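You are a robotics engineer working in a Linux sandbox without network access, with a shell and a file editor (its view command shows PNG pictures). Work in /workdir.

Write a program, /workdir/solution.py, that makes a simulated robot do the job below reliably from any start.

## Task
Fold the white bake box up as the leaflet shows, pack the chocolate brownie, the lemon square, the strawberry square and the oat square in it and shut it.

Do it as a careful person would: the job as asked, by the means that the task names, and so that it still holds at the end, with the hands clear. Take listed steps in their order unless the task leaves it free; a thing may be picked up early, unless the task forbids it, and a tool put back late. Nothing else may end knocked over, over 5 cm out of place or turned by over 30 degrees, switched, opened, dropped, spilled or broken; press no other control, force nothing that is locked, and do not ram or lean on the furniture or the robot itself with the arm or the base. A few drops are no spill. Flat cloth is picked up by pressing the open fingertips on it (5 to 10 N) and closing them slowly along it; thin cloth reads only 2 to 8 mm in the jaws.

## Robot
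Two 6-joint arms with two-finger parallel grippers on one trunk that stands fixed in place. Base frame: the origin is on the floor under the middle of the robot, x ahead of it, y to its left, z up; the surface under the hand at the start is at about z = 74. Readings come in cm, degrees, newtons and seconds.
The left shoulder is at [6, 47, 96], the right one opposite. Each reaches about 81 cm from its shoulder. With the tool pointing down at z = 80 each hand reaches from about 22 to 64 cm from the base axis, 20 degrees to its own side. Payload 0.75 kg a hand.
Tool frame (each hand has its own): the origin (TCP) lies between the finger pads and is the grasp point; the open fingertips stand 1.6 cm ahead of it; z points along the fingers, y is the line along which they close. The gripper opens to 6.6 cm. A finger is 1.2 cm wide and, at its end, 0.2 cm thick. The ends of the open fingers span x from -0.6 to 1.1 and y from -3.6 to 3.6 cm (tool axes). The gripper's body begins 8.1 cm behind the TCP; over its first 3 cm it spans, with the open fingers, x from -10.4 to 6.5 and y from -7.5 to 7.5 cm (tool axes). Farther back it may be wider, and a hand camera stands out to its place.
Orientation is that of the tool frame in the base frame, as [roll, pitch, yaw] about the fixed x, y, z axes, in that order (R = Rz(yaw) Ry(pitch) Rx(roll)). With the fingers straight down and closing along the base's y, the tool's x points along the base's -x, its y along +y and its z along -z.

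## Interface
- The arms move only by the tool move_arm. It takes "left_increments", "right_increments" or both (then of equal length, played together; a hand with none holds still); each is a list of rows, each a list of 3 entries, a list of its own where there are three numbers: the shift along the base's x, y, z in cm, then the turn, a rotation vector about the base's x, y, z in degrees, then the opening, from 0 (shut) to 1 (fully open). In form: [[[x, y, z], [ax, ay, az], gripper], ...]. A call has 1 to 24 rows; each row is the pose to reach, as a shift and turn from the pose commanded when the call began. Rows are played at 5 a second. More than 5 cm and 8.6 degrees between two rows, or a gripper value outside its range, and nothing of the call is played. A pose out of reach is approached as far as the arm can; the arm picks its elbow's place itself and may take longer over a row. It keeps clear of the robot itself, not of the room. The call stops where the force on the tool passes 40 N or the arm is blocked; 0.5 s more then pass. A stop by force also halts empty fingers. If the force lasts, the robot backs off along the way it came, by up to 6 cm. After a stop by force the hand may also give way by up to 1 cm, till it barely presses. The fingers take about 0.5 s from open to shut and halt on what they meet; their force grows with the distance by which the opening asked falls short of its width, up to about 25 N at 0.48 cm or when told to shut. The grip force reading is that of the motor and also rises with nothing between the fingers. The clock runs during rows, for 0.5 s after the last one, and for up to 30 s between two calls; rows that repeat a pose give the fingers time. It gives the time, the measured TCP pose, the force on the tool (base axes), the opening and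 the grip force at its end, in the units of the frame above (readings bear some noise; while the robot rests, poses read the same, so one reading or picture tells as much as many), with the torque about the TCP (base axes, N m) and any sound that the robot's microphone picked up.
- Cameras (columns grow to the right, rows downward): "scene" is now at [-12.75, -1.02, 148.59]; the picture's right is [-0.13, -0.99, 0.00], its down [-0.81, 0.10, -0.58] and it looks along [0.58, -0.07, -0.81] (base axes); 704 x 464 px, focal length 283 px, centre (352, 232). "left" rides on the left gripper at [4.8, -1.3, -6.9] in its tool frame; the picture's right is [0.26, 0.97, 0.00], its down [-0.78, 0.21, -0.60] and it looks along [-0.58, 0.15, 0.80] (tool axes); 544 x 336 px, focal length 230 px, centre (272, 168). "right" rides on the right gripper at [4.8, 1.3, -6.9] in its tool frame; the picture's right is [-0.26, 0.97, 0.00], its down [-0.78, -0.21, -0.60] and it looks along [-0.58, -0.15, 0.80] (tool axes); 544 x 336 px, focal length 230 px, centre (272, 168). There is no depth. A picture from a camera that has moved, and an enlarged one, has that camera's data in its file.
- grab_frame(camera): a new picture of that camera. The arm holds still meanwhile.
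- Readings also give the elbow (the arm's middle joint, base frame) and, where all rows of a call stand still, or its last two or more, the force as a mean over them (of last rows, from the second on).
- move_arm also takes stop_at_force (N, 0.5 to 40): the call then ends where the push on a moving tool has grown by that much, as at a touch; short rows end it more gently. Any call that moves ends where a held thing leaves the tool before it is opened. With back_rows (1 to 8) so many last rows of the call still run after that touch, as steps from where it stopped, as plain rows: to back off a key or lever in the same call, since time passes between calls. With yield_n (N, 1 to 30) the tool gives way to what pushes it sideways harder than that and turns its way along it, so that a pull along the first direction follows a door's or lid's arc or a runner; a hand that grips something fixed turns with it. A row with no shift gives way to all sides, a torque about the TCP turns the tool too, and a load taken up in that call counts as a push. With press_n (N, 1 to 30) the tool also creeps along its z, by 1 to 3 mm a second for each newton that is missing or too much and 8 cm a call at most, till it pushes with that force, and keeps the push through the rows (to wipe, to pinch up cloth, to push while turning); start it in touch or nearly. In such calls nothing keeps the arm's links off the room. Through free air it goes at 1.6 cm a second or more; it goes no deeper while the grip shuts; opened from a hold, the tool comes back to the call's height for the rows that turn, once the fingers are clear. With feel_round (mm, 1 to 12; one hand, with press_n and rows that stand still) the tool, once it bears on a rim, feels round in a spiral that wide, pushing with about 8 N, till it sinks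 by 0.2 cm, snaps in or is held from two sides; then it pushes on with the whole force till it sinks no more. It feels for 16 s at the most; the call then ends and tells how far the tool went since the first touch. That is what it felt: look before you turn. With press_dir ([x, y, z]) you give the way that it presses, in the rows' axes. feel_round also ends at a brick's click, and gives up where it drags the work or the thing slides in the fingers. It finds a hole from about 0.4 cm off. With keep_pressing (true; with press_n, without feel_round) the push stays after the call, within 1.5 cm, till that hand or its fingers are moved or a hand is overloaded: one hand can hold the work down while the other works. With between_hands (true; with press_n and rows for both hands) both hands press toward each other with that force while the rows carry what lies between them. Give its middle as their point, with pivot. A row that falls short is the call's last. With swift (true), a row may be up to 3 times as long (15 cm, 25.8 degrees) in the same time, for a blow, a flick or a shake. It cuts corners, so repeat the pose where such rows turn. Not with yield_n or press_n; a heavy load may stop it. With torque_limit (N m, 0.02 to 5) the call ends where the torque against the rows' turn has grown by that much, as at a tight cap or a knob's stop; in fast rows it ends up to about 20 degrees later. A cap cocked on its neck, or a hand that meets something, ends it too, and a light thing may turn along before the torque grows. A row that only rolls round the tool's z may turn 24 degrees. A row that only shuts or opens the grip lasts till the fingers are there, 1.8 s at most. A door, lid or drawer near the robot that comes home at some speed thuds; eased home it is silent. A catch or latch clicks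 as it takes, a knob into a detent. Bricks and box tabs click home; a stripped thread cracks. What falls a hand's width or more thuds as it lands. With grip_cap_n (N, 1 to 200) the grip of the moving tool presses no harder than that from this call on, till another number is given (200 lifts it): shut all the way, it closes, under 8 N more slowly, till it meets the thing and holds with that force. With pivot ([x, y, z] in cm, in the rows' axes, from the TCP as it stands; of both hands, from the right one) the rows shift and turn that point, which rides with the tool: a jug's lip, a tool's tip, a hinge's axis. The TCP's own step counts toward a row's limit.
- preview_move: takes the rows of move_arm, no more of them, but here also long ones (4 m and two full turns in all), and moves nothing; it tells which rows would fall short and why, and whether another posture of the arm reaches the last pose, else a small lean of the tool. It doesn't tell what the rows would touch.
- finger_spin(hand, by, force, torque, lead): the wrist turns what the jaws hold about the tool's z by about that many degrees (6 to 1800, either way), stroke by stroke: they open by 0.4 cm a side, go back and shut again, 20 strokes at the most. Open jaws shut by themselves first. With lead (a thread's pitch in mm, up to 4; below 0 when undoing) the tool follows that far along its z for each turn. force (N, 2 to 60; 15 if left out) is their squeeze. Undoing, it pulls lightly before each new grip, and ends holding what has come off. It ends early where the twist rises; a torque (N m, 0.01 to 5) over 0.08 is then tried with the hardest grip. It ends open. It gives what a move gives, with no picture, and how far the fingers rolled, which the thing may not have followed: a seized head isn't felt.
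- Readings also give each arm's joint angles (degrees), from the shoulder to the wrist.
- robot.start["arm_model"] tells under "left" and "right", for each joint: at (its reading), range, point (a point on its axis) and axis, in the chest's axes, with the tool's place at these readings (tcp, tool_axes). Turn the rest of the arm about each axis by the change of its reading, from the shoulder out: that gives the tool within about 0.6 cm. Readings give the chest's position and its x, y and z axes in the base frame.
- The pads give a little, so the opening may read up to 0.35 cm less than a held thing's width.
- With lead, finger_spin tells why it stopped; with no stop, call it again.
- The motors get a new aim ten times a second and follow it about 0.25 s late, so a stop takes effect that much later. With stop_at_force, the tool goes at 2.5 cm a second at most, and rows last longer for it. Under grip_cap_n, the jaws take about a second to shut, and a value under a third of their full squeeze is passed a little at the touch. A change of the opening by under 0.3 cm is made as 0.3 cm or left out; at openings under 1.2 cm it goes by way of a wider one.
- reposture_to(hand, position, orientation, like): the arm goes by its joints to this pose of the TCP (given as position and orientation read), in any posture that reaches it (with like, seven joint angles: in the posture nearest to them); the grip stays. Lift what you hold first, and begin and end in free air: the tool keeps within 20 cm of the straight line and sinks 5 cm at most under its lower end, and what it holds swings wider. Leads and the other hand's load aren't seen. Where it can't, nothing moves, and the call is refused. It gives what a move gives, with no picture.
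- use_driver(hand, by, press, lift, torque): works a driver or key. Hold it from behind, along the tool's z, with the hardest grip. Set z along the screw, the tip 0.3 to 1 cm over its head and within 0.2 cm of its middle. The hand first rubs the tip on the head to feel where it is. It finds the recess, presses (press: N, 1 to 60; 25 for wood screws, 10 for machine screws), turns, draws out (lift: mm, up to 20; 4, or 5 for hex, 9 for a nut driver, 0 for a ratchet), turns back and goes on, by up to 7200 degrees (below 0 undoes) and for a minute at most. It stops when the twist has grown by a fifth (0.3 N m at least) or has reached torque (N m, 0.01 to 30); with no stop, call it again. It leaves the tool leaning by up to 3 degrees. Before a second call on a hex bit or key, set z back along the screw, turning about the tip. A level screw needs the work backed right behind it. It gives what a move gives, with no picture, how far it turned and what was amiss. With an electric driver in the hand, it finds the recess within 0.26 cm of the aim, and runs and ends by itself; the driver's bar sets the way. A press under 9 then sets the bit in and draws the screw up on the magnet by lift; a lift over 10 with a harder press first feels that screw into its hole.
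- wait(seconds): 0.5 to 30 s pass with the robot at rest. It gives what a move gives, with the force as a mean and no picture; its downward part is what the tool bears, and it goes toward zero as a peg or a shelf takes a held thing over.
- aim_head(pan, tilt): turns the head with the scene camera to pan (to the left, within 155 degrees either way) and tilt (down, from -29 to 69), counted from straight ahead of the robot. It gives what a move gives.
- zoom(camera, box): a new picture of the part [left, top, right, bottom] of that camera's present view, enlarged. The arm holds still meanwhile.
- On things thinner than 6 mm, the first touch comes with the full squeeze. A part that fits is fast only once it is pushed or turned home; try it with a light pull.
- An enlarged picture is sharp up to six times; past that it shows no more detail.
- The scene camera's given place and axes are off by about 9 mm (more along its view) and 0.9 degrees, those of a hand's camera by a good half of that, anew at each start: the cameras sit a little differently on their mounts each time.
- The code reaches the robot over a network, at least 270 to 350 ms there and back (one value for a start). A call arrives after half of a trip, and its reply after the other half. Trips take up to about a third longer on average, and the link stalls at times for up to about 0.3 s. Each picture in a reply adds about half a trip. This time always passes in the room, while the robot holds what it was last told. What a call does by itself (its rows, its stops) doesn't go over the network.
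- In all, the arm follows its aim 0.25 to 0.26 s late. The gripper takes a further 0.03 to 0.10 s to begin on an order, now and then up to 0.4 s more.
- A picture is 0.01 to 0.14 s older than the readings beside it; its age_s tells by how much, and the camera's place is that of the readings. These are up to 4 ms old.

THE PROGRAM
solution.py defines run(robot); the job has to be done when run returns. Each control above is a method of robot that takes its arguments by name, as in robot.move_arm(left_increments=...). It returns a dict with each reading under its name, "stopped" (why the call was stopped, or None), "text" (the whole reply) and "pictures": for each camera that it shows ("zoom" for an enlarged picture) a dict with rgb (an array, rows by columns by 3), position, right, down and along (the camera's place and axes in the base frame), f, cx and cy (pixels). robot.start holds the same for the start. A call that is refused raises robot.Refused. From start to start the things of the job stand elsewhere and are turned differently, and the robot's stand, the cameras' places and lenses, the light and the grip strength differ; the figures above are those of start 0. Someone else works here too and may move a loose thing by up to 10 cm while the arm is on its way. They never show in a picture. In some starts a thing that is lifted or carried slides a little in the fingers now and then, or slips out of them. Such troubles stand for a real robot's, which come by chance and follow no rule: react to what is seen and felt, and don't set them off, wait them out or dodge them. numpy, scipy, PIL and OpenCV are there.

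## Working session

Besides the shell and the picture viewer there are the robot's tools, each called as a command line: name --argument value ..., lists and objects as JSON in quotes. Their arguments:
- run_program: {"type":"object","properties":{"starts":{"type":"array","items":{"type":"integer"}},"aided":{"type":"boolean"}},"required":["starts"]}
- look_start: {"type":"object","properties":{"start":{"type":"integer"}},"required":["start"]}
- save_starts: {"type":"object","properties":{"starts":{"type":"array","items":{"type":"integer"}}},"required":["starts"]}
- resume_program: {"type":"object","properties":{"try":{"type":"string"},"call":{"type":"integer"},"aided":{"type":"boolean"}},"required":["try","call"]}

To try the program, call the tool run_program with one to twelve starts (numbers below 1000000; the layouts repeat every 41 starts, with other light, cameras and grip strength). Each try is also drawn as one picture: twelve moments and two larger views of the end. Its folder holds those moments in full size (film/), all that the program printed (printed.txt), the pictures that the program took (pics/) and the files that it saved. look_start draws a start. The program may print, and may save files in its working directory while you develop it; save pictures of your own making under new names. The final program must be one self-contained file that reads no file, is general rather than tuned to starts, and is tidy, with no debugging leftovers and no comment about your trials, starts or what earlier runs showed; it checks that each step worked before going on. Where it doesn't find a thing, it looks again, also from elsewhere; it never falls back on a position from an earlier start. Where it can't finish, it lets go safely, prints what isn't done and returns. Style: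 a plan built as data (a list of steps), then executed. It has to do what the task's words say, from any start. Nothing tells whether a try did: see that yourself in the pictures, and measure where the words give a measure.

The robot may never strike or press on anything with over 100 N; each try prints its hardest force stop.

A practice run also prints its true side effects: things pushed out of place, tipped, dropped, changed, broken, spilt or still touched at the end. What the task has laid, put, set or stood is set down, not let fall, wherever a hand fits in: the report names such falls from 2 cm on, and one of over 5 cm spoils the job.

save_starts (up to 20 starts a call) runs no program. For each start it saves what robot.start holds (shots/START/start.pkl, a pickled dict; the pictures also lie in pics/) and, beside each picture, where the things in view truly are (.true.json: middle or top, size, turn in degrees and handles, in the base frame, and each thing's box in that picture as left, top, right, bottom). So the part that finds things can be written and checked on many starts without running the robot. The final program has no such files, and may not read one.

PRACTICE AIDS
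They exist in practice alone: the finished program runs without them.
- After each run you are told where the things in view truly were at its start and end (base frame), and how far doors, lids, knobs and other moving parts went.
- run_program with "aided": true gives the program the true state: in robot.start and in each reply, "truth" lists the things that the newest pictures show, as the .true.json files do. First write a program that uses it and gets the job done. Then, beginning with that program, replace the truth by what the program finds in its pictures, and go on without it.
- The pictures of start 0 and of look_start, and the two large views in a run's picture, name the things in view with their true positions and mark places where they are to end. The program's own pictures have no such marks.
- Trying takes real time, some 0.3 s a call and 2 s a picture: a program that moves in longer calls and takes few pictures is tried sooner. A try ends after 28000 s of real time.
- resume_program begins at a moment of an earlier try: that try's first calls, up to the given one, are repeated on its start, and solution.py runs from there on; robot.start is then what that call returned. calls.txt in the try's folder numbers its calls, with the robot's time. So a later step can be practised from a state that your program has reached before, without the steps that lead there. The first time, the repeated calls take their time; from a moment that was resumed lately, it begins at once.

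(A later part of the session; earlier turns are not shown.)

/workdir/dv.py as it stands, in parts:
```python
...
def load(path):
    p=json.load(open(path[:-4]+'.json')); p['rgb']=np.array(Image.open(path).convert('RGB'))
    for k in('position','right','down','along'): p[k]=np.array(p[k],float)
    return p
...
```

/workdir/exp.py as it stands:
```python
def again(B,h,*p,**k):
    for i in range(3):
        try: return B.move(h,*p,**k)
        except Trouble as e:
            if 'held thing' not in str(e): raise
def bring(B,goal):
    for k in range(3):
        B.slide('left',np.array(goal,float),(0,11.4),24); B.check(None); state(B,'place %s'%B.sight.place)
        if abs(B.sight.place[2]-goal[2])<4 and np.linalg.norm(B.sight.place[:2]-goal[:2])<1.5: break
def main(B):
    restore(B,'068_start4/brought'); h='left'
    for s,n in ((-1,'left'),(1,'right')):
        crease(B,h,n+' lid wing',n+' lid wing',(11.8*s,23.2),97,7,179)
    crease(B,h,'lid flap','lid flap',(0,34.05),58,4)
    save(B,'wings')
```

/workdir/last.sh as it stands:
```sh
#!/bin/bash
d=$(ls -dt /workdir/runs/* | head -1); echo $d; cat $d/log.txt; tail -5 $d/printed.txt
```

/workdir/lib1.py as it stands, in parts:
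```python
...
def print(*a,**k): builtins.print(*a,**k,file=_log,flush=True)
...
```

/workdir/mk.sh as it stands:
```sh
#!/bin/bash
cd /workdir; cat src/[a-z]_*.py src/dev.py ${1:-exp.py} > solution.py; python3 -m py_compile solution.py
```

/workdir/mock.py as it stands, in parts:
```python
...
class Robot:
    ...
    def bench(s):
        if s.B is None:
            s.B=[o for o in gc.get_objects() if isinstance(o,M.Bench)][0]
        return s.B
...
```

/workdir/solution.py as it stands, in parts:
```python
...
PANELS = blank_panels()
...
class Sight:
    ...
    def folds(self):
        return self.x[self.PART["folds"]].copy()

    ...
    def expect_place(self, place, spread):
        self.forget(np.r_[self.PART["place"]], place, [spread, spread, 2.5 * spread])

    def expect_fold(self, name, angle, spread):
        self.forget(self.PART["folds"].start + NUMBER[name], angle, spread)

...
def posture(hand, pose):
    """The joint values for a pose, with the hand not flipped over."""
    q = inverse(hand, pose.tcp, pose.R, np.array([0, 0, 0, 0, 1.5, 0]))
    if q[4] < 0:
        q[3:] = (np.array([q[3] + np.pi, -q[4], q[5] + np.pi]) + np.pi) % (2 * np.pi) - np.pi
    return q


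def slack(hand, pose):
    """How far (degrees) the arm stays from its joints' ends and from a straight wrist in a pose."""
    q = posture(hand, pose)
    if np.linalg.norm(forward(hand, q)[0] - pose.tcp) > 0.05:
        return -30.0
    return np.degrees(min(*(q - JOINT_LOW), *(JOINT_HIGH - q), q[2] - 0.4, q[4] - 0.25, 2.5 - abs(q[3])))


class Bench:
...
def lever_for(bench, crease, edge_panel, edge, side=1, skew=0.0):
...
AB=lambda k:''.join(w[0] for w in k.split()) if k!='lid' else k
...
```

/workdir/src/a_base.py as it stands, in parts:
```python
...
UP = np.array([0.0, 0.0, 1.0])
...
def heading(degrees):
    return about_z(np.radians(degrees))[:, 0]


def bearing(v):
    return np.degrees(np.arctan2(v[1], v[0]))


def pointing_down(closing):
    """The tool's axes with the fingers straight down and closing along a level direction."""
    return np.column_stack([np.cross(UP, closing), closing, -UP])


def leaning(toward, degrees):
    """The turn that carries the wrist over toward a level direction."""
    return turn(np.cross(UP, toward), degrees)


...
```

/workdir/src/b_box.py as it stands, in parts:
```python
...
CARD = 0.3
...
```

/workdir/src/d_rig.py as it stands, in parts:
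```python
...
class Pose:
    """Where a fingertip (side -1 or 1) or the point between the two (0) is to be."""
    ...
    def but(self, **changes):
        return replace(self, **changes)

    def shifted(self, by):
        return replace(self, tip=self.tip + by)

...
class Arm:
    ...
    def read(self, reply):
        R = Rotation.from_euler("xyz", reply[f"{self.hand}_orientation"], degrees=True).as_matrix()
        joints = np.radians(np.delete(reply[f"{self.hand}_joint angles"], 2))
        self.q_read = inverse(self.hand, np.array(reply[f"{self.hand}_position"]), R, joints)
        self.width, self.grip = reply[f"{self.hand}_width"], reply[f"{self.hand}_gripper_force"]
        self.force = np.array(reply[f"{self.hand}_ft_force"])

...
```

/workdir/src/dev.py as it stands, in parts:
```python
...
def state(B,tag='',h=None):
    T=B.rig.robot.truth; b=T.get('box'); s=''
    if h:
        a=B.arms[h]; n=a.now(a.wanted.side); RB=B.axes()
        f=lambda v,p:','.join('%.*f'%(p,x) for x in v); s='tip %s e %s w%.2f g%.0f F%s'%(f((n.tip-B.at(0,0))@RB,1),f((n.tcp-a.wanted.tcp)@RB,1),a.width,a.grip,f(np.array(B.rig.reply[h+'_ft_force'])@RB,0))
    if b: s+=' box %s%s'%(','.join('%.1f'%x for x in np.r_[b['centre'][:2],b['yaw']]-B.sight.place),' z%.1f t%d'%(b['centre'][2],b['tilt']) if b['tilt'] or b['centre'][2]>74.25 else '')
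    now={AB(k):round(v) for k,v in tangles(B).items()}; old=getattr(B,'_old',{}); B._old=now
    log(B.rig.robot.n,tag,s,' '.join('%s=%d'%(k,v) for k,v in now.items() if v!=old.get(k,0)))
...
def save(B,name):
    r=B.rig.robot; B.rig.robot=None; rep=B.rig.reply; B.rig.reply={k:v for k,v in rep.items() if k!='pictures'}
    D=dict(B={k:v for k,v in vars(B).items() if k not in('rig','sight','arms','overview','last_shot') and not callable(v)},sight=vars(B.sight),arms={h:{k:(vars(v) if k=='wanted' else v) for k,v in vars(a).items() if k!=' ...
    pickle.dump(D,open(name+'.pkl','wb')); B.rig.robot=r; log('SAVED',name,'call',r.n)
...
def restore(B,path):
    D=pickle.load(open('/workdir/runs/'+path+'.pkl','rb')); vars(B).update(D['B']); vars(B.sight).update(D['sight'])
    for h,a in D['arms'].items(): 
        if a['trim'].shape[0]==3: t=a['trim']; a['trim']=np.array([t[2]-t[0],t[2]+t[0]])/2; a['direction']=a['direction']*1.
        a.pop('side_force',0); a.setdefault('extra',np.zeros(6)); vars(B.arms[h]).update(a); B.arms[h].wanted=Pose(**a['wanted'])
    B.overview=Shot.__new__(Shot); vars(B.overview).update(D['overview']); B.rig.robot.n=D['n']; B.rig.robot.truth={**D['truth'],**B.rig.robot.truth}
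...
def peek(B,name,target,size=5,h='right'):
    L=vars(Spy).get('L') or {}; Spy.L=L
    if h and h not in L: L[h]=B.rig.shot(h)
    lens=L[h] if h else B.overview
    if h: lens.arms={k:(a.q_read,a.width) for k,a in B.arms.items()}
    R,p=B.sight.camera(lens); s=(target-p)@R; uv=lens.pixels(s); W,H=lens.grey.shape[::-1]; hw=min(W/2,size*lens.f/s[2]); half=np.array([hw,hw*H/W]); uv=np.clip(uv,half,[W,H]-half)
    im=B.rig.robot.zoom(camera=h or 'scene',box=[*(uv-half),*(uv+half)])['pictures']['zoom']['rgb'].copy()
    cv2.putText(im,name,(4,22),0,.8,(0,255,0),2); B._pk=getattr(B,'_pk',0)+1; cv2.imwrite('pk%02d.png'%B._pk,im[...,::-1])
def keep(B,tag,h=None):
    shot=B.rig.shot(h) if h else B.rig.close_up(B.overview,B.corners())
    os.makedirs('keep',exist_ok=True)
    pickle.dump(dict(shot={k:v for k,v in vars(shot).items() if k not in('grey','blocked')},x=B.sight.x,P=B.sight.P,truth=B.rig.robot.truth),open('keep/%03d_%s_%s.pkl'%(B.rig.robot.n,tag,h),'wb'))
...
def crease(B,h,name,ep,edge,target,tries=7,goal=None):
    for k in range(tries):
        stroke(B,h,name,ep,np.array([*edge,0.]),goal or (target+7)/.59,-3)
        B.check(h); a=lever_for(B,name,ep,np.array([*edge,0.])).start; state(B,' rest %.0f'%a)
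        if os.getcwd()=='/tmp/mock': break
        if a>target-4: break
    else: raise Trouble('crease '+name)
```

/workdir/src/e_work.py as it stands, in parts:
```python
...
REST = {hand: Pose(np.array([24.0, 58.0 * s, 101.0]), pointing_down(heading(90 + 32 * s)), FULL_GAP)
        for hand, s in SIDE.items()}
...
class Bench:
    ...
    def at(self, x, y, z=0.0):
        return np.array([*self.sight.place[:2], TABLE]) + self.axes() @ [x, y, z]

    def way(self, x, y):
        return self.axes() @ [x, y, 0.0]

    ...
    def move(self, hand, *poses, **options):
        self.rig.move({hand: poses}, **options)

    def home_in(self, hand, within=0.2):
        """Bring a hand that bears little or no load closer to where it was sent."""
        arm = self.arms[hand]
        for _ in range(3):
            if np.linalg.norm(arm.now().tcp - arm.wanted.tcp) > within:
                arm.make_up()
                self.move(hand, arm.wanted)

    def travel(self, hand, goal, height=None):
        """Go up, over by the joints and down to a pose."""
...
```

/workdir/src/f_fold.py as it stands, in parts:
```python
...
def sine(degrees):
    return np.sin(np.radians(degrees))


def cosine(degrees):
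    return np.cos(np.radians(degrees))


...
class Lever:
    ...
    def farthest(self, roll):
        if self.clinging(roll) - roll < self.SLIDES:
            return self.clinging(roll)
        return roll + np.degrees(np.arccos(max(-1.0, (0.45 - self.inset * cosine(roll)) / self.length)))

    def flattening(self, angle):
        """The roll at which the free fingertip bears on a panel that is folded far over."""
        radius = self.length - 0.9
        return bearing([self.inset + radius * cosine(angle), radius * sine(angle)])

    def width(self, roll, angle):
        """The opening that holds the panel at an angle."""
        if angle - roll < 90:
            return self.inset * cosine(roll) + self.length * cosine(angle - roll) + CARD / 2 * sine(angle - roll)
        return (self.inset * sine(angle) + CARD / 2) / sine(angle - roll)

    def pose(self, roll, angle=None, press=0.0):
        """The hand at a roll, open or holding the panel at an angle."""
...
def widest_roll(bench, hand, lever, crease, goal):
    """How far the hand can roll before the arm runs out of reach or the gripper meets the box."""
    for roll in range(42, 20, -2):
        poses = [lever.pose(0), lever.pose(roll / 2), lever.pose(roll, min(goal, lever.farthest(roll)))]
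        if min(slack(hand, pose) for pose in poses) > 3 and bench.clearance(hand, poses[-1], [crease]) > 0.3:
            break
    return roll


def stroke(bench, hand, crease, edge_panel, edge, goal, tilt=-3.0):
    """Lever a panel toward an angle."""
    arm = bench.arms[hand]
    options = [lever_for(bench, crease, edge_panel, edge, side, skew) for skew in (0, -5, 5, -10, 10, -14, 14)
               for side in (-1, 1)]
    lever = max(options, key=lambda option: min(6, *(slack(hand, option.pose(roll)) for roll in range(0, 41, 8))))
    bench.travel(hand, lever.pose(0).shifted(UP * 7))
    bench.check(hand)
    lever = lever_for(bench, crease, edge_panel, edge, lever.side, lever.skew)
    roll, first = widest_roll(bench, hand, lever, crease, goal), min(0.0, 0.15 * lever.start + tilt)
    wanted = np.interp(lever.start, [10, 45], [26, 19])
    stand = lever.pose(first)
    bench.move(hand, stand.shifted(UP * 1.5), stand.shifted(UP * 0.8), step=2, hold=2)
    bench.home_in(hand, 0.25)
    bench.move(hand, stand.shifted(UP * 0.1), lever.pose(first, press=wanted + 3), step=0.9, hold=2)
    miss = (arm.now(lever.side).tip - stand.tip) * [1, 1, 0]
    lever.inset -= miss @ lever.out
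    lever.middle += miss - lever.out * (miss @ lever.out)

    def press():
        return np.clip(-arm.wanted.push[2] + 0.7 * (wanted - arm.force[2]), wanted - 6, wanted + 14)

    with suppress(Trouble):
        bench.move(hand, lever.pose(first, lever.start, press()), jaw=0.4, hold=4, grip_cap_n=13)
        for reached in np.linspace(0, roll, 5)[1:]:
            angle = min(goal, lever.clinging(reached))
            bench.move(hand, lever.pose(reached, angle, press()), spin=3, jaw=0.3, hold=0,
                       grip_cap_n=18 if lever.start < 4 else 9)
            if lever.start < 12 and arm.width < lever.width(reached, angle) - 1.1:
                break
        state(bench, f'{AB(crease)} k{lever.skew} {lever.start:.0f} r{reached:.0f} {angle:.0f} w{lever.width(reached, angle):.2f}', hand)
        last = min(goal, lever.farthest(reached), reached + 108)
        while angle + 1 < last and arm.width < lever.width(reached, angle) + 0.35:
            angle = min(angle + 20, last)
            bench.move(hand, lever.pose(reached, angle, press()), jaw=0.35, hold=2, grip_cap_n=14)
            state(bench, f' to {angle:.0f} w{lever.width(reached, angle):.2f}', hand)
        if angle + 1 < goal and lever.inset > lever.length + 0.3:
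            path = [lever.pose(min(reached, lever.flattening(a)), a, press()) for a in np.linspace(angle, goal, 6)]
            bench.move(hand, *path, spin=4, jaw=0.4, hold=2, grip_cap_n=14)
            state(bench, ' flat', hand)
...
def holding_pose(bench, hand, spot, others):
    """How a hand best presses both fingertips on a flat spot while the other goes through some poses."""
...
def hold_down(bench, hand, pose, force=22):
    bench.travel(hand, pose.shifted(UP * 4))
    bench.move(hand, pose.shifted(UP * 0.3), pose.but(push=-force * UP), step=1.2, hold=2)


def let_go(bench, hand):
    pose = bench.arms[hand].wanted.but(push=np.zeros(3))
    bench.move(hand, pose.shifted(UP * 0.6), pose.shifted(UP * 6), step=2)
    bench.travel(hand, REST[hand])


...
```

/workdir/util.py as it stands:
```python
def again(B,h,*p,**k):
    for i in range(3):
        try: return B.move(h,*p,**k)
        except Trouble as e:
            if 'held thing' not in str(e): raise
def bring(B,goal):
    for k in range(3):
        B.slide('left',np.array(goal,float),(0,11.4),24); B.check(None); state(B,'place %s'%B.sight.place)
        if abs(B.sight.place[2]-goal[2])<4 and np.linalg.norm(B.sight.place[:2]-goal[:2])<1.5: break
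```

```bash
cd /workdir
python3 - <<'E'
import re
s=open('src/f_fold.py').read()
s=s.replace('''        radius = self.length - 0.9
        return bearing([self.inset + radius * cosine(angle), radius * sine(angle)])''','''        radius = self.length - 1.35
        return bearing([self.inset + radius * cosine(angle), radius * sine(angle) - CARD / 2 * cosine(angle)])''')
old=s[s.index("        last = min(goal, lever.farthest(reached), reached + 108)"):s.index("    with suppress(Trouble):\n        reached = np.degrees(np.arcsin")]
new='''        if goal > 150 and lever.inset > lever.length + 0.2 and angle > 90:
            def roll_at(a):
                return min(np.interp(a, [angle, 135], [reached, lever.flattening(135)]), lever.flattening(max(a, 135)))

            path = [lever.pose(roll_at(a), a, 32) for a in np.linspace(angle, goal, 10)]
            for part in (path[:4], path[4:7], path[7:]):
                bench.move(hand, *part, spin=4, jaw=0.5, hold=1, grip_cap_n=14)
                state(bench, ' flat w%.2f' % part[-1].opening, hand)
            bench.move(hand, *[pose.but(push=-15 * UP) for pose in path[::-2]], spin=6, jaw=0.9, hold=0)
        else:
            last = min(goal, lever.farthest(reached), reached + 108)
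            while angle + 1 < last and arm.width < lever.width(reached, angle) + 0.35:
                angle = min(angle + 20, last)
                bench.move(hand, lever.pose(reached, angle, press() + 6), jaw=0.35, hold=2, grip_cap_n=14)
                state(bench, f' to {angle:.0f} w{lever.width(reached, angle):.2f}', hand)
'''
s=s.replace(old,new)
open('src/f_fold.py','w').write(s)
E
cat > main.py <<'E'
def main(B):
    restore(B,'068_start4/brought'); h='left'
    for s,n in ((-1,'left'),(1,'right')):
        with suppress(Trouble): crease(B,h,n+' lid wing',n+' lid wing',(11.8*s,23.2),96,6,178)
    save(B,'wings')
    crease(B,h,'lid flap','lid flap',(0,34.05),56,4)
    save(B,'flap')
E
cat util.py main.py > exp.py; ./mk.sh; python3 mock.py 4 2>&1 | tail -1
```

```text
mock ok; limit rows 0 [] []
```

resume_program --try "068_start4" --call 420 --aided true

```text
start 4: the program ran to its end; ended at 1321 s after 181 calls; force stops 0; side effects: none; picture: runs/072_start4/film.png
truly, at the start (base frame, cm): white bake box middle [34.0, 7.1, 74.1], turned -34.0 degrees; chocolate brownie middle [54.0, -15.1, 76.2], turned -172.0 degrees; white bake box inside top [34.1, 7.2, 74.3], turned -34.0 degrees; lemon square middle [55.6, -23.2, 76.2], turned -179.0 degrees; strawberry square middle [55.6, -31.4, 76.2], turned -173.0 degrees; oat square middle [57.1, -39.5, 76.2], turned -177.0 degrees; slate board middle [55.6, -27.3, 74.6], turned -175.0 degrees; white bake box front wall middle [27.7, -2.1, 74.1], turned to -0.0 degrees (shut 90.0, open 0.0); white bake box wall top middle [26.1, -4.4, 74.1], turned to -0.0 degrees (shut 90.0, open 0.0); white bake box left side middle [25.3, 13.1, 74.1], turned to 0.0 degrees (shut 90.0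, open 0.0); white bake box right front ear middle [36.4, -8.2, 74.1], turned to -0.0 degrees (shut 90.0, open 0.0); white bake box inner wall middle [24.6, -6.7, 74.1], turned to 0.0 degrees (shut 90.0, open 0.0); white bake box right side middle [42.8, 1.1, 74.1], turned to 0.0 degrees (shut 90.0, open 0.0); white bake box back wall middle [40.3, 16.2, 74.1], turned to -0.0 degrees (shut 90.0, open 0.0); white bake box left back ear middle [31.6, 22.2, 74.1], turned to 0.0 degrees (shut 90.0, open 0.0); white bake box right back ear middle [49.0, 10.2, 74.1], turned to 0.0 degrees (shut 90.0, open 0.0)
truly, at the end (base frame, cm): white bake box middle [38.9, 11.4, 74.2], turned 7.0 degrees; chocolate brownie middle [54.0, -15.1, 76.2], turned -172.0 degrees; white bake box inside top [38.9, 11.6, 74.3], turned 7.0 degrees; lemon square middle [55.6, -23.2, 76.2], turned -179.0 degrees; strawberry square middle [55.6, -31.4, 76.2], turned -173.0 degrees; oat square middle [57.1, -39.5, 76.2], turned -177.0 degrees; white bake box lid flap middle [35.3, 42.1, 75.9], turned to 58.0 degrees (shut 90.0, open 0.0); white bake box lid middle [36.4, 33.0, 74.1], turned to 0.0 degrees (shut 90.0, open 0.0); white bake box left lid wing middle [28.9, 32.5, 76.0], turned to 96.1 degrees (shut 90.0, open 0.0); white bake box right lid wing middle [44.4, 34.3, 76.0], turned to 76.8 degrees (shut 90.0, open 0.0); white bake box back wall middle [37.6, 22.5, 74.2], turned to -0.0 degrees (shut 90.0, open 0.0); white bake box right back ear middle [43.3, 20.3, 76.6], turned to 90.9 degrees (shut 90.0, open 0.0); white bake box left back ear middle [32.5, 19.0, 76.6], turned to 92.2 degrees (shut 90.0, open 0.0); white bake box right side middle [47.0, 12.4, 76.6], turned to 89.0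 degrees (shut 90.0, open 0.0); white bake box left side middle [30.7, 10.5, 76.6], turned to 89.0 degrees (shut 90.0, open 0.0); box leaflet middle [69.8, 28.5, 87.3], turned -92.0 degrees
truly, parts that move: white bake box front wall turns from 90 (shut) to 0 (open) degrees: -0 at the start, -0 to 89.4 on the way, 89.4 at the end; white bake box wall top turns from 90 (shut) to 0 (open) degrees: -0 at the start, -0 to 86.5 on the way, 86.4 at the end; white bake box left side turns from 90 (shut) to 0 (open) degrees: 0 at the start, 0 to 89.1 on the way, 89 at the end; white bake box right front ear turns from 90 (shut) to 0 (open) degrees: -0 at the start, -0 to -0 on the way, -0 at the end; white bake box inner wall turns from 90 (shut) to 0 (open) degrees: 0 at the start, 0 to 0 on the way, 0 at the end; white bake box right side turns from 90 (shut) to 0 (open) degrees: 0 at the start, 0 to 89.1 on the way, 89 at the end; white bake box back wall turns from 90 (shut) to 0 (open) degrees: -0 at the start, -0.1 to -0 on the way, -0 at the end; white bake box left back ear turns from 90 (shut) to 0 (open) degrees: 0 at the start, 0 to 92.6 on the way, 92.2 at the end
```

```bash
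cd /workdir; ./last.sh | cut -c1-135 | grep -v "look failed" | head -70
```

```text
/workdir/runs/072_start4
429 llw k0 -0 r42 58 w5.20 tip -7.3,23.4,0.4 e -0.6,0.1,-0.6 w3.60 g0 F-14,1,25 box 0.3,0.1,0.0 llw=16
432  rest 16  box 0.5,0.1,-0.0 
441 llw k0 16 r42 79 w4.75 tip -6.3,23.4,0.4 e -0.4,0.1,-0.2 w4.48 g9 F-13,1,31 box 0.3,0.2,0.0 llw=77
444  rest 39  box 0.4,0.1,0.5 llw=39
453 llw k0 39 r42 98 w4.35 tip -5.5,23.4,0.4 e -0.4,0.0,-0.2 w4.12 g0 F-13,1,22 box 0.4,0.2,0.4 llw=92
454  to 118 w3.09 tip -5.7,23.4,0.3 e -0.5,0.0,-0.2 w2.80 g0 F-15,1,27 box 0.6,-0.0,-0.6 lbe=92 llw=102
455  to 138 w1.93 tip -5.9,23.4,0.3 e -0.6,0.0,-0.2 w1.48 g0 F-16,0,33 box 0.7,-0.0,-1.6 llw=115
456  to 150 w1.55 tip -5.6,23.4,0.3 e -0.5,0.0,-0.1 w1.48 g0 F-15,1,29 box 0.9,-0.1,-1.6 
459  rest 63  box 0.5,0.1,-0.2 llw=63
468 llw k0 63 r42 98 w5.35 tip -4.0,23.2,0.3 e -0.2,0.0,-0.2 w5.12 g0 F-10,-0,22 box 0.3,0.2,0.9 llw=100
469  to 118 w4.10 tip -4.2,23.3,0.4 e -0.3,0.0,-0.2 w3.72 g0 F-15,1,29 box 0.3,0.2,0.9 llw=118
470  to 138 w2.85 tip -4.2,23.3,0.4 e -0.4,0.0,-0.2 w2.56 g0 F-16,2,28 box 0.3,0.2,0.9 llw=136
471  to 150 w2.26 tip -4.3,23.3,0.4 e -0.5,0.0,-0.2 w1.92 g0 F-16,1,29 box 0.4,0.2,0.9 llw=146
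474  rest 80  box 0.6,0.1,-0.2 llw=80
483 llw k0 80 r42 98 w5.68 tip -3.7,23.4,0.4 e -0.3,0.0,-0.1 w5.48 g0 F-12,1,22 box 0.3,0.1,0.8 llw=99
484  flat w3.89 tip -3.8,23.4,0.3 e -0.4,0.0,-0.2 w3.60 g0 F-16,1,30 box 0.3,0.1,0.8 llw=124
485  flat w2.59 tip -3.7,23.4,0.3 e -0.3,0.0,-0.2 w2.24 g0 F-7,0,27 box 0.4,0.1,0.8 llw=151
486  flat w1.82 tip -3.4,23.4,0.3 e -0.2,0.0,-0.0 w2.04 g3 F-1,-1,21 box 0.4,0.1,0.8 llw=172
490  rest 96  box 0.5,0.2,0.4 llw=96
497 rlw k14 0 r10 16 w6.06 tip 6.7,23.3,0.3 e 0.3,0.0,-0.3 w4.64 g0 F7,-0,17 box 0.5,0.2,0.4 
500  rest -0  box 0.5,0.2,0.2 
507 rlw k14 -0 r21 31 w5.89 tip 6.5,23.2,0.4 e 0.1,0.1,-0.4 w4.48 g0 F11,-1,15 box 0.4,0.2,0.1 rlw=2
510  rest 1  box 0.5,0.2,-0.1 
519 rlw k14 2 r42 63 w5.33 tip 5.8,23.0,0.4 e -0.4,-0.1,-0.7 w3.76 g0 F8,2,19 box -0.0,-0.2,1.8 rlw=17
522  rest 17  box 0.5,0.2,0.5 
531 rlw k10 17 r42 83 w4.79 tip 5.4,23.0,0.4 e -0.2,-0.1,-0.2 w4.52 g7 F9,2,20 box 0.3,0.1,0.4 rlw=79
534  rest 38  box 0.5,0.2,0.1 rlw=38
543 rlw k10 38 r36 92 w4.71 tip 4.7,23.1,0.4 e -0.1,-0.0,-0.2 w4.60 g0 F7,2,16 box 0.5,0.1,-0.0 rlw=88
544  to 112 w3.45 tip 4.7,23.0,0.4 e -0.2,-0.1,-0.2 w3.24 g0 F9,0,20 box 0.4,0.1,-0.0 rlw=108
545  to 132 w2.30 tip 4.8,23.1,0.4 e -0.1,-0.0,-0.1 w2.20 g0 F10,2,22 box 0.4,0.1,-0.0 rlw=125
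546  to 144 w1.93 tip 4.7,23.1,0.4 e -0.2,-0.1,-0.2 w1.76 g0 F7,4,24 box 0.3,0.1,-0.0 rlw=138
549  rest 74  box 0.4,0.2,0.2 rlw=74
558 rlw k10 74 r32 88 w6.43 tip 3.0,23.1,0.4 e -0.0,-0.0,-0.2 w6.32 g0 F9,1,13 box 0.4,0.2,0.2 rlw=88
559  to 108 w5.16 tip 2.9,23.1,0.4 e -0.1,-0.0,-0.1 w5.20 g0 F9,0,18 box 0.3,0.2,0.2 rlw=103
560  to 128 w3.92 tip 2.9,23.1,0.4 e -0.1,-0.0,-0.1 w3.80 g0 F9,-0,20 box 0.3,0.2,0.2 rlw=124
561  to 140 w3.37 tip 2.9,23.1,0.4 e -0.1,-0.0,-0.1 w3.24 g0 F10,1,20 box 0.3,0.2,0.2 rlw=136
564  rest 77  box 0.4,0.2,-0.2 rlw=77
SAVED wings call 564
573 lf k0 -1 r42 59 w5.37 tip -0.5,29.1,0.4 e -0.3,0.6,-0.5 w4.00 g3 F-2,12,25 box 0.7,-0.4,0.8 lf=45
576  rest 20  box 0.4,0.2,0.1 lf=20
585 lf k0 20 r42 86 w4.67 tip -0.4,28.1,0.4 e -0.2,0.0,-0.4 w3.52 g0 F-3,7,24 box 0.5,0.4,0.2 lf=97
588  rest 52  box 0.5,0.1,-0.2 lf=52
597 lf k0 51 r42 98 w4.97 tip -0.3,26.9,0.4 e -0.1,0.3,-0.2 w4.72 g0 F-2,8,23 box 0.5,0.5,-0.2 lf=98
598  to 107 w4.44 tip -0.3,26.9,0.3 e -0.1,0.3,-0.2 w4.12 g0 F-4,9,27 box 0.5,0.5,0.8 lf=106
601  rest 58  box 0.5,0.1,0.4 lf=58
SAVED flap call 601
```

```bash
cd /workdir
cat > t8.py <<'E'
import json,numpy as np,cv2
im=np.zeros((4*250,5*330,3),np.uint8)
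for n in range(20):
    T=[]
    import glob
    for f in glob.glob(f'shots/{n}/pics/*.true.json'): T+=json.load(open(f))['things']
    T={t['name']:t for t in T}; o=np.array([n%5*330+165,n//5*250+270]); P=lambda p:tuple(np.int32(o+np.array([-p[1],-p[0]])*3))
    def rect(t,c,size=None):
        a=np.radians(t['yaw']); R=np.array([[np.cos(a),-np.sin(a)],[np.sin(a),np.cos(a)]]); s=np.array(size or t['size'][:2])/2
        cv2.polylines(im,[np.array([P(R@(s*k)+t['centre'][:2]) for k in ((1,1),(1,-1),(-1,-1),(-1,1))])],True,c,1)
    for x in (20,30,40,50,60,70): cv2.line(im,P((x,52)),P((x,-52)),(45,45,45))
    for y in range(-40,41,20): cv2.line(im,P((15,y)),P((75,y)),(45,45,45))
    for k,t in T.items():
        if 'size' in t and 'yaw' in t: rect(t,(255,255,255) if 'bake' in k else (0,255,255) if 'square' in k or 'brownie' in k else (255,150,0) if 'slate' in k else (0,0,255))
    cv2.putText(im,str(n),P((80,50)),0,.6,(0,255,0),1)
cv2.imwrite('/tmp/m.png',im)
E
python3 t8.py
```

```text
Traceback (most recent call last):
  File "/workdir/t8.py", line 14, in <module>
    if 'size' in t and 'yaw' in t: rect(t,(255,255,255) if 'bake' in k else (0,255,255) if 'square' in k or 'brownie' in k else (255,150,0) if 'slate' in k else (0,0,255))
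                                   ~~~~^^^^^^^^^^^^^^^^^^^^^^^^^^^^^^^^^^^^^^^^^^^^^^^^^^^^^^^^^^^^^^^^^^^^^^^^^^^^^^^^^^^^^^^^^^^^^^^^^^^^^^^^^^^^^^^^^^^^^^^^^^^^^^^^^^^^
  File "/workdir/t8.py", line 10, in rect
    cv2.polylines(im,[np.array([P(R@(s*k)+t['centre'][:2]) for k in ((1,1),(1,-1),(-1,-1),(-1,1))])],True,c,1)
                                          ~^^^^^^^^^^
KeyError: 'centre'
```

View /tmp/m.png

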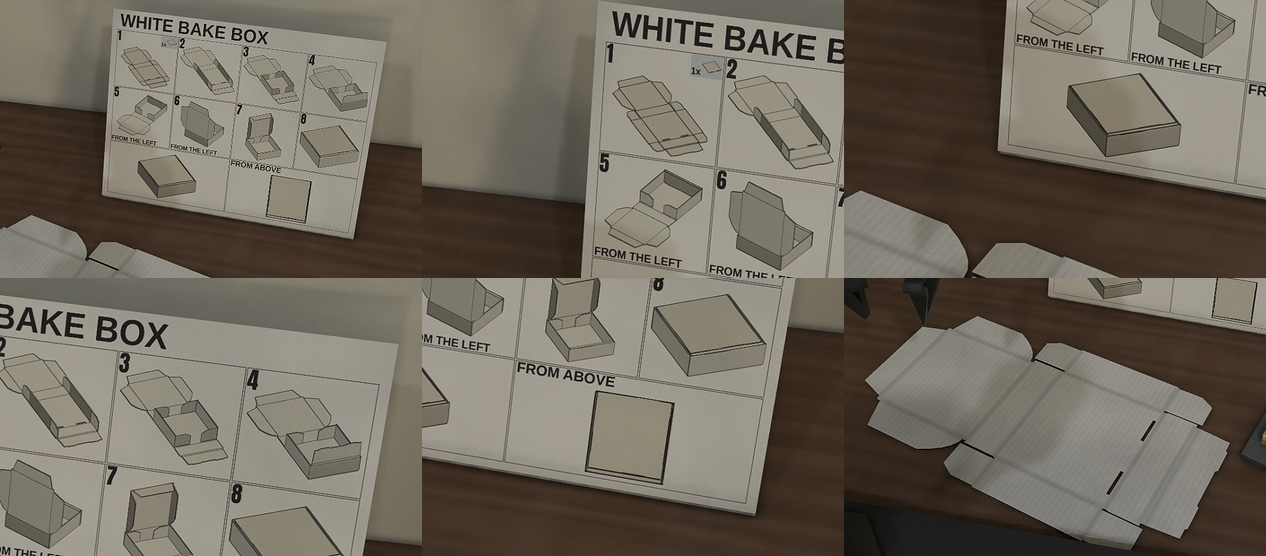

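```bash
cd /workdir; sed -i "s/if 'size' in t and 'yaw' in t:/if 'size' in t and 'yaw' in t and 'centre' in t:/" t8.py; python3 t8.py
```

```text
(no output)
```

View /tmp/m.png

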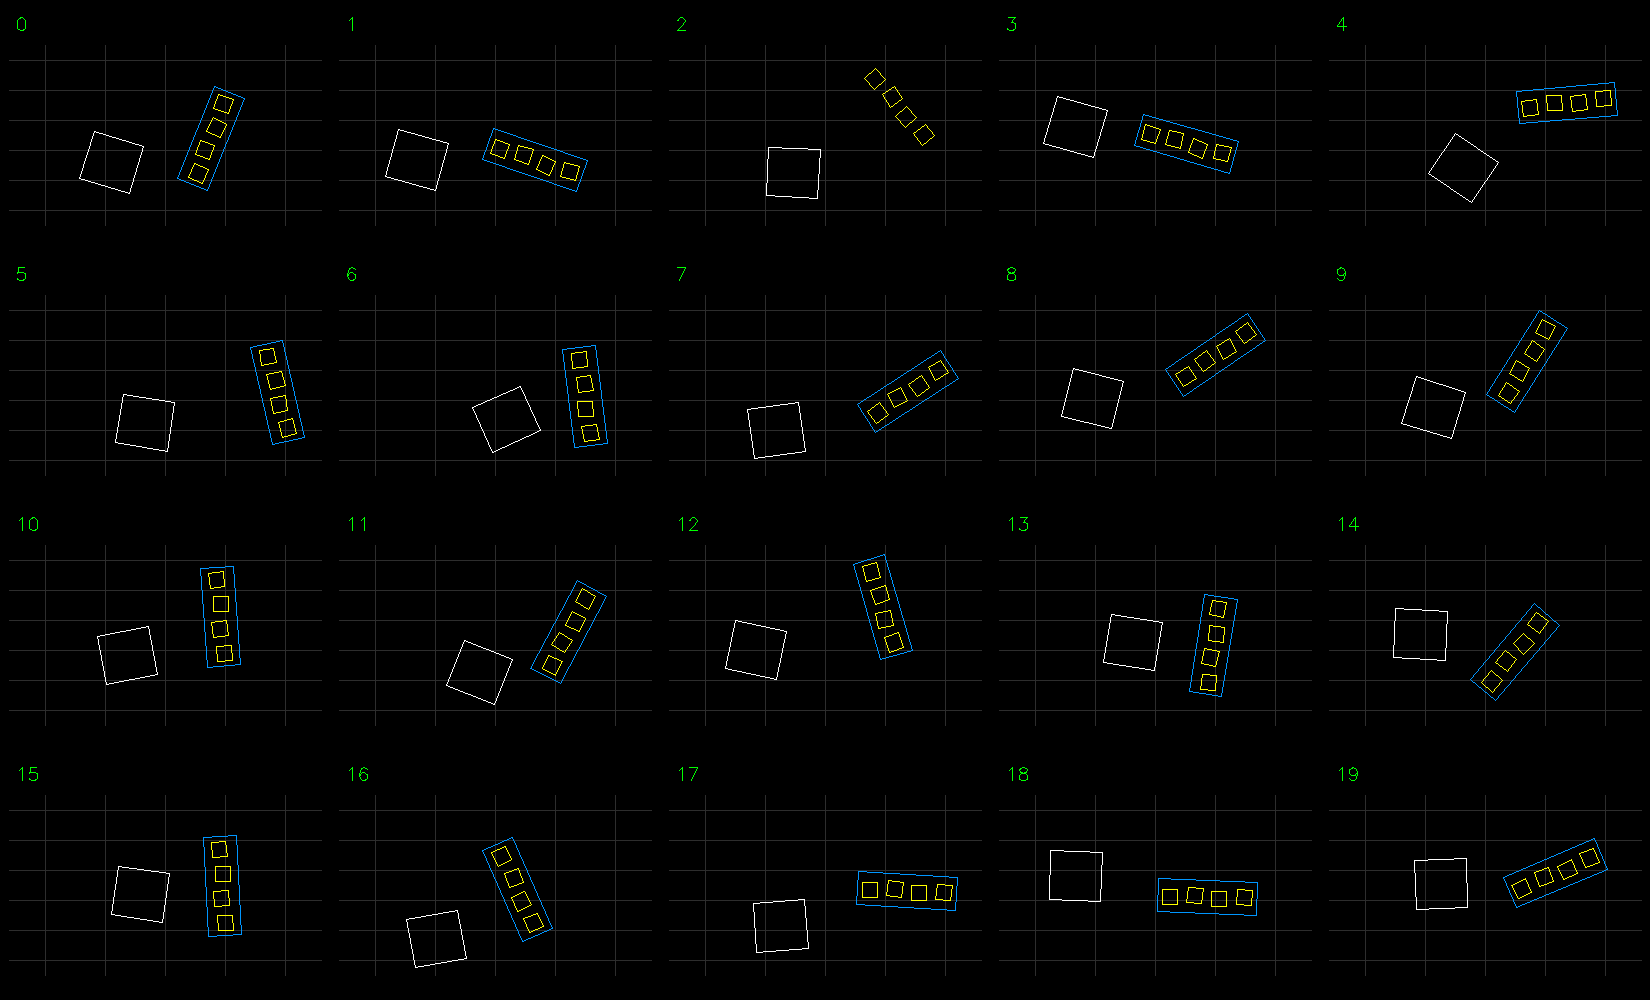

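```bash
cd /workdir; cat > t9.py <<'E'
import json,numpy as np,cv2,pickle,glob
tiles=[]
for n in range(20):
    S=pickle.load(open(f'shots/{n}/start.pkl','rb')); p=S['pictures']['scene']; R=np.array([p['right'],p['down'],p['along']]).T
    x,y=np.meshgrid(np.arange(85,12,-1/2.8),np.arange(70,-45,-1/2.8),indexing='ij'); d=(np.dstack([x,y,x*0+74])-p['position'])@R
    uv=np.float32(d[...,:2]/d[...,2:]*p['f']+[p['cx'],p['cy']]); im=cv2.remap(p['rgb'][...,::-1].copy(),uv[...,0],uv[...,1],cv2.INTER_LINEAR)
    im=np.uint8(255*(im/255)**.7); P=lambda a,b:(int((70-b)*2.8),int((85-a)*2.8))
    cv2.rectangle(im,P(38.5-13,25+34),P(38.5+13,25-19),(0,0,255),1); cv2.putText(im,str(n),(3,16),0,.6,(0,255,0),2); tiles.append(im)
    L=[t for f in glob.glob(f'shots/{n}/pics/*.true.json') for t in json.load(open(f))['things'] if 'leaflet' in t['name']]
    if L: print(n,{k:v for k,v in L[0].items() if k in('centre','top','size','yaw')})
cv2.imwrite('/tmp/m.png',np.vstack([np.hstack(tiles[i:i+5]) for i in range(0,20,5)]))
E
python3 t9.py
```

```text
(no output)
```

View /tmp/m.png

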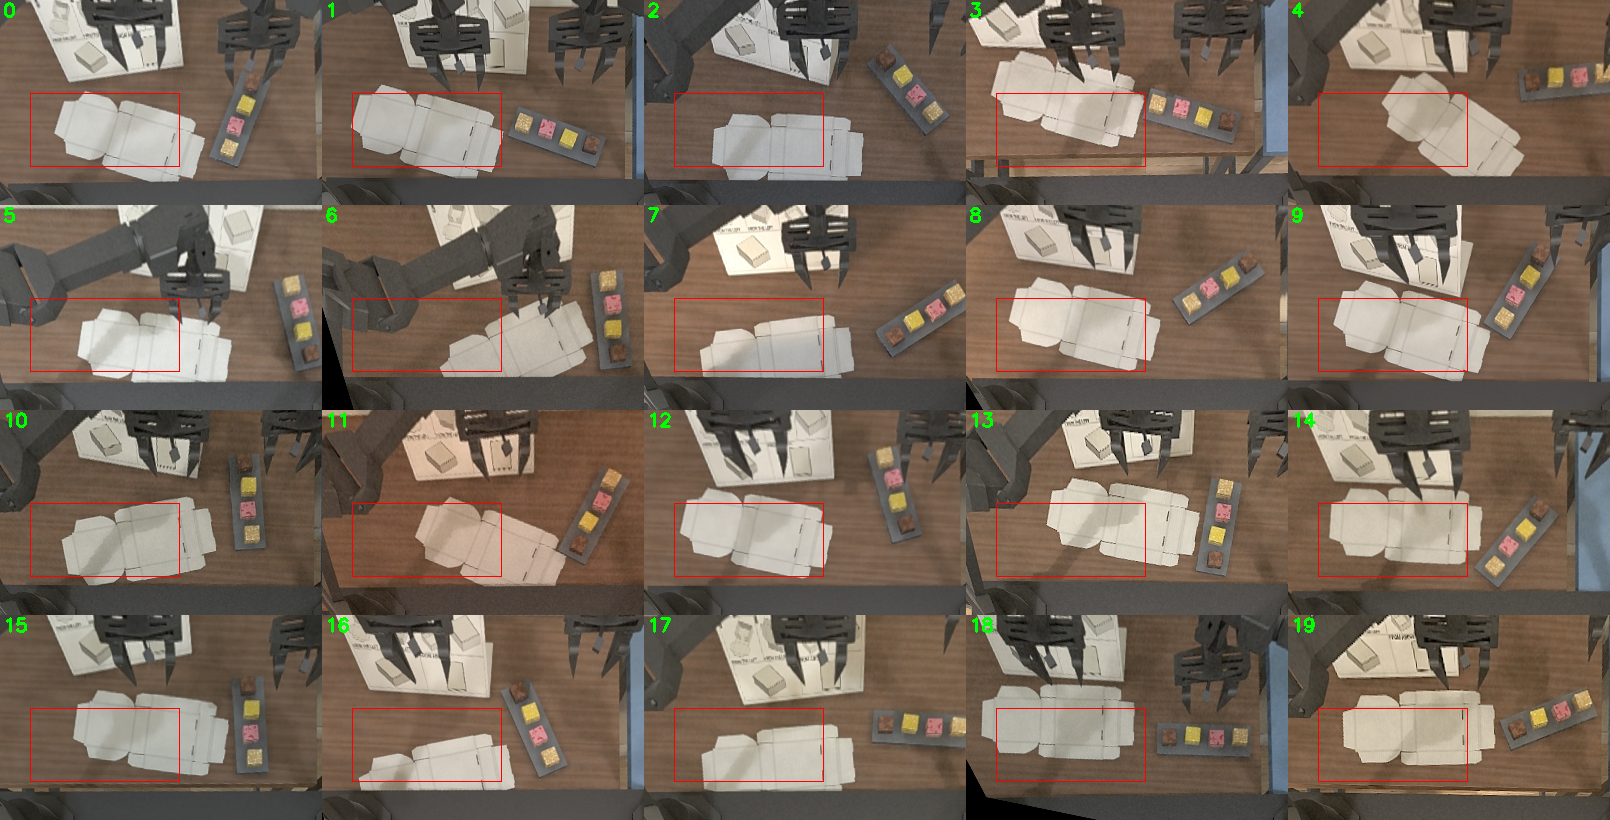

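```bash
cd /workdir; cat > ld.py <<'E'
import pickle,sys,types,numpy as np,os
os.makedirs('/tmp/mock',exist_ok=True); src=open('/workdir/solution.py').read(); os.chdir('/tmp/mock')
M=types.ModuleType('sol'); sys.modules['sol']=M; exec(compile(src,'/workdir/solution.py','exec'),M.__dict__)
globals().update({k:v for k,v in vars(M).items() if not k.startswith('__')})
class R0:
    def __init__(s,n=4): s.start=pickle.load(open(f'/workdir/shots/{n}/start.pkl','rb'))
def bench(place,folds={},n=4):
    B=Bench(R0(n)); B.sight.expect_place(place,.1)
    for k in PANELS:
        if AB(k) in folds: B.sight.expect_fold(k,folds[AB(k)],.1)
    return B
TRAY=dict(ls=89,rs=89,lfe=88,rfe=88,lbe=91,rbe=91,fw=89,wt=86,iw=93)
E
cat > t7.py <<'E'
from ld import *
for place in ((39,15,0),(39,25,0),(41,25,0),(39,15,15),(39,25,15),(39,25,-15),(43,15,0),(36,25,0)):
    B=bench(place,TRAY); print(place)
    for n,s in (('right',1),('left',-1)):
      for skew in (0,):
        for side in (-1,1):
            L=lever_for(B,n+' lid wing',n+' lid wing',np.array([11.8*s,23.2,0]),side,skew)
            sl=[int(slack('left',L.pose(r))) for r in range(0,43,6)]
            if sl[0]>3: print('  ',n,side,sl,[int(np.degrees(posture('left',L.pose(r))[3])) for r in (0,24,42)])
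E
python3 t7.py
```

```text
(39, 15, 0)
   right -1 [30, 21, 13, 4, -3, -6, 0, -4] [0, -33, -147]
   right 1 [29, 21, 12, 4, -3, -6, 0, -6] [0, -33, -149]
   left -1 [9, 17, 26, 34, 41, 41, 37, 34] [0, 7, 8]
   left 1 [9, 17, 26, 34, 41, 41, 37, 33] [0, 7, 8]
(39, 25, 0)
   right -1 [28, 20, 11, 2, -7, -19, -31, -33] [0, 5, 176]
   right 1 [28, 20, 11, 2, -7, -11, -29, -31] [0, 8, 174]
   left -1 [7, 16, 25, 33, 40, 42, 38, 35] [0, -1, -1]
   left 1 [7, 16, 25, 33, 40, 42, 39, 35] [0, 0, 0]
(41, 25, 0)
   right -1 [31, 22, 13, 4, -4, -13, -31, -33] [0, 3, 176]
   right 1 [31, 22, 13, 4, -4, -13, -28, -31] [0, 5, 174]
   left -1 [9, 18, 27, 35, 43, 40, 36, 32] [0, -1, -1]
   left 1 [9, 18, 27, 35, 43, 40, 36, 32] [0, 0, 0]
(39, 15, 15)
   right -1 [21, 14, 7, 2, 0, 3, 10, 18] [0, -66, -121]
   right 1 [21, 14, 7, 2, 0, 3, 10, 18] [0, -67, -123]
   left -1 [4, 11, 19, 26, 33, 40, 44, 40] [0, 17, 19]
   left 1 [5, 12, 19, 26, 33, 40, 44, 40] [0, 18, 20]
(39, 25, 15)
   right -1 [20, 12, 4, -3, -8, -2, -8, -12] [0, -82, -156]
   right 1 [20, 12, 4, -3, -8, -2, -10, -14] [0, -84, -157]
(39, 25, -15)
   right -1 [28, 28, 19, 10, 1, -4, -3, 4] [0, 22, 138]
   right 1 [28, 28, 19, 10, 2, -4, -3, 4] [0, 23, 136]
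   left -1 [14, 23, 31, 39, 39, 35, 32, 28] [0, -7, -9]
   left 1 [14, 23, 31, 39, 39, 36, 32, 28] [0, -6, -8]
(43, 15, 0)
   right -1 [29, 26, 18, 9, 0, -5, -3, -1] [0, -22, -144]
   right 1 [30, 26, 17, 8, 0, -6, -4, -3] [0, -21, -146]
   left -1 [13, 22, 30, 38, 40, 37, 33, 29] [0, 5, 7]
   left 1 [13, 22, 30, 38, 40, 37, 33, 29] [0, 6, 7]
(36, 25, 0)
   right -1 [24, 16, 7, -1, -10, -28, -32, -33] [0, 11, 176]
   right 1 [24, 16, 7, -1, -10, -23, -30, -31] [0, 17, 175]
   left -1 [4, 13, 21, 29, 37, 44, 42, 38] [0, -1, -1]
   left 1 [4, 13, 21, 29, 37, 44, 42, 38] [0, 0, -1]
```

```bash
cd /workdir; python3 - <<'E'
s=open('src/f_fold.py').read()
s=s.replace("for roll in range(42, 20, -2):","for roll in range(42, 14, -2):")
s=s.replace("""    lever = max(options, key=lambda option: min(6, *(slack(hand, option.pose(roll)) for roll in range(0, 41, 8))))""",
"""    rolls = range(0, 17 if options[0].start < 4 else 41, 8)
    lever = max(options, key=lambda option: min(6, *(slack(hand, option.pose(roll)) for roll in rolls)))""")
s=s.replace("lever.length + 0.2 and angle > 90:","lever.length + 0.2 and angle > 80:")
s=s.replace("return min(np.interp(a, [angle, 135]","return min(reached, np.interp(a, [angle, 135]")
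open('src/f_fold.py','w').write(s)
E
cat > src/g_lid.py <<'E'


# --------------------------------------------------------------------------
# The lid
# --------------------------------------------------------------------------

LID_ARC = [(25.0, 1.3), (22.5, 1.4), (21.7, 3.5), (20.5, 7.0), (18.0, 11.0), (14.0, 14.0), (9.0, 15.0), (4.0, 12.5),
           (1.3, 8.5)]


def behind_lid(bench, y, z, gap=0.0, lean=45.0, upper=True):
    """The left hand, leaning away from the box, with a fingertip at (y, z) from the back wall's crease."""
    R = leaning(bench.way(0, 1), lean) @ pointing_down(bench.way(0, 1))
    return Pose(bench.at(0, PANELS["back wall"].crease[1] + y, z), R, gap, -1 if upper else 1)


def raise_back(bench):
    """The right hand holds the floor down; the left scoops the lid up and slides down it to the back wall."""
    path = [behind_lid(bench, y, z) for y, z in LID_ARC + [(0.5, 5.5), (0.3, 3.8)]]
    hold_down(bench, "right", holding_pose(bench, "right", bench.at(0, -2), path[-3:]), 16)
    state(bench, 'held', 'right')
    bench.travel("left", path[0].shifted(UP * 5))
    bench.move("left", path[0], hold=2)
    bench.home_in("left", 0.3)
    for pose in path[1:]:
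        bench.move("left", pose, step=1.5, hold=0); state(bench, 'arc', 'left')
    bench.move("left", path[-1].but(push=2 * bench.way(0, -1)), hold=3); state(bench, 'up', 'left')
    peek(bench, 'up', bench.at(0, 8, 8), 20, None)
    bench.move("left", *path[:3:-1], behind_lid(bench, 25, 6), behind_lid(bench, 29, 12), step=2)
    bench.travel("left", REST["left"])
    let_go(bench, "right")
E
cat > t7.py <<'E'
from ld import *
for place in ((35,15,0),(30,15,0),(39,11,0)):
  B=bench(place,dict(TRAY,llw=96,rlw=96,lf=58))
  for s in (1,-1):
    def bl(y,z,gap=0,lean=45): return Pose(B.at(0,8.65+y,z),leaning(B.way(0,1),lean)@pointing_down(s*B.way(0,1)),gap,-s)
    print(place,s,[int(slack('left',bl(y,z))) for y,z in LID_ARC+[(.3,3.8)]],[int(slack('left',bl(y,z,6.6,l))) for y,z,l in((.3,7.4,45),(-4.3,7.4,45),(-5.3,6,30))])
E
cat > main.py <<'E'
def main(B):
    restore(B,'072_start4/flap'); h='left'
    with suppress(Trouble): crease(B,h,'right lid wing','right lid wing',(11.8,23.2),96,3,178)
    bring(B,(35,14,0)); B.travel('left',REST['left']); B.check(None)
    save(B,'creased')
    raise_back(B); B.check(None); state(B,'raised'); peek(B,'rest',B.at(0,8,8),20,None)
    save(B,'raised')
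    T=B.rig.robot.truth
    for k in ('chocolate brownie','lemon square','strawberry square','oat square'):
        c=np.array(T[k]['centre']); B.travel('right',Pose(c+[-1,-1,8],leaning(heading(200),15)@pointing_down(heading(90))),16); keep(B,'cake','right')
    B.travel('right',REST['right'])
E
cat util.py main.py > exp.py; ./mk.sh; python3 t7.py; python3 mock.py 4 2>&1 | tail -1; grep holder /tmp/mock/log.txt
```

```text
(35, 15, 0) 1 [36, 38, 42, 48, 48, 47, 46, 38, 32, 29] [31, 28, 17]
(35, 15, 0) -1 [37, 38, 42, 47, 45, 37, 31, 32, 32, 29] [31, 28, 17]
(30, 15, 0) 1 [40, 40, 41, 40, 38, 37, 36, 36, 29, 27] [29, 26, 13]
(30, 15, 0) -1 [40, 40, 40, 39, 37, 36, 33, 35, 29, 27] [29, 26, 13]
(39, 11, 0) 1 [35, 36, 40, 46, 48, 47, 44, 36, 31, 28] [30, 27, 20]
(39, 11, 0) -1 [35, 36, 40, 46, 39, 31, 25, 25, 31, 28] [30, 27, 6]
mock ok; limit rows 0 [] []
holder 0.9609347189344372 [-0.    0.42 -0.91] [-0.    0.91  0.42]
```

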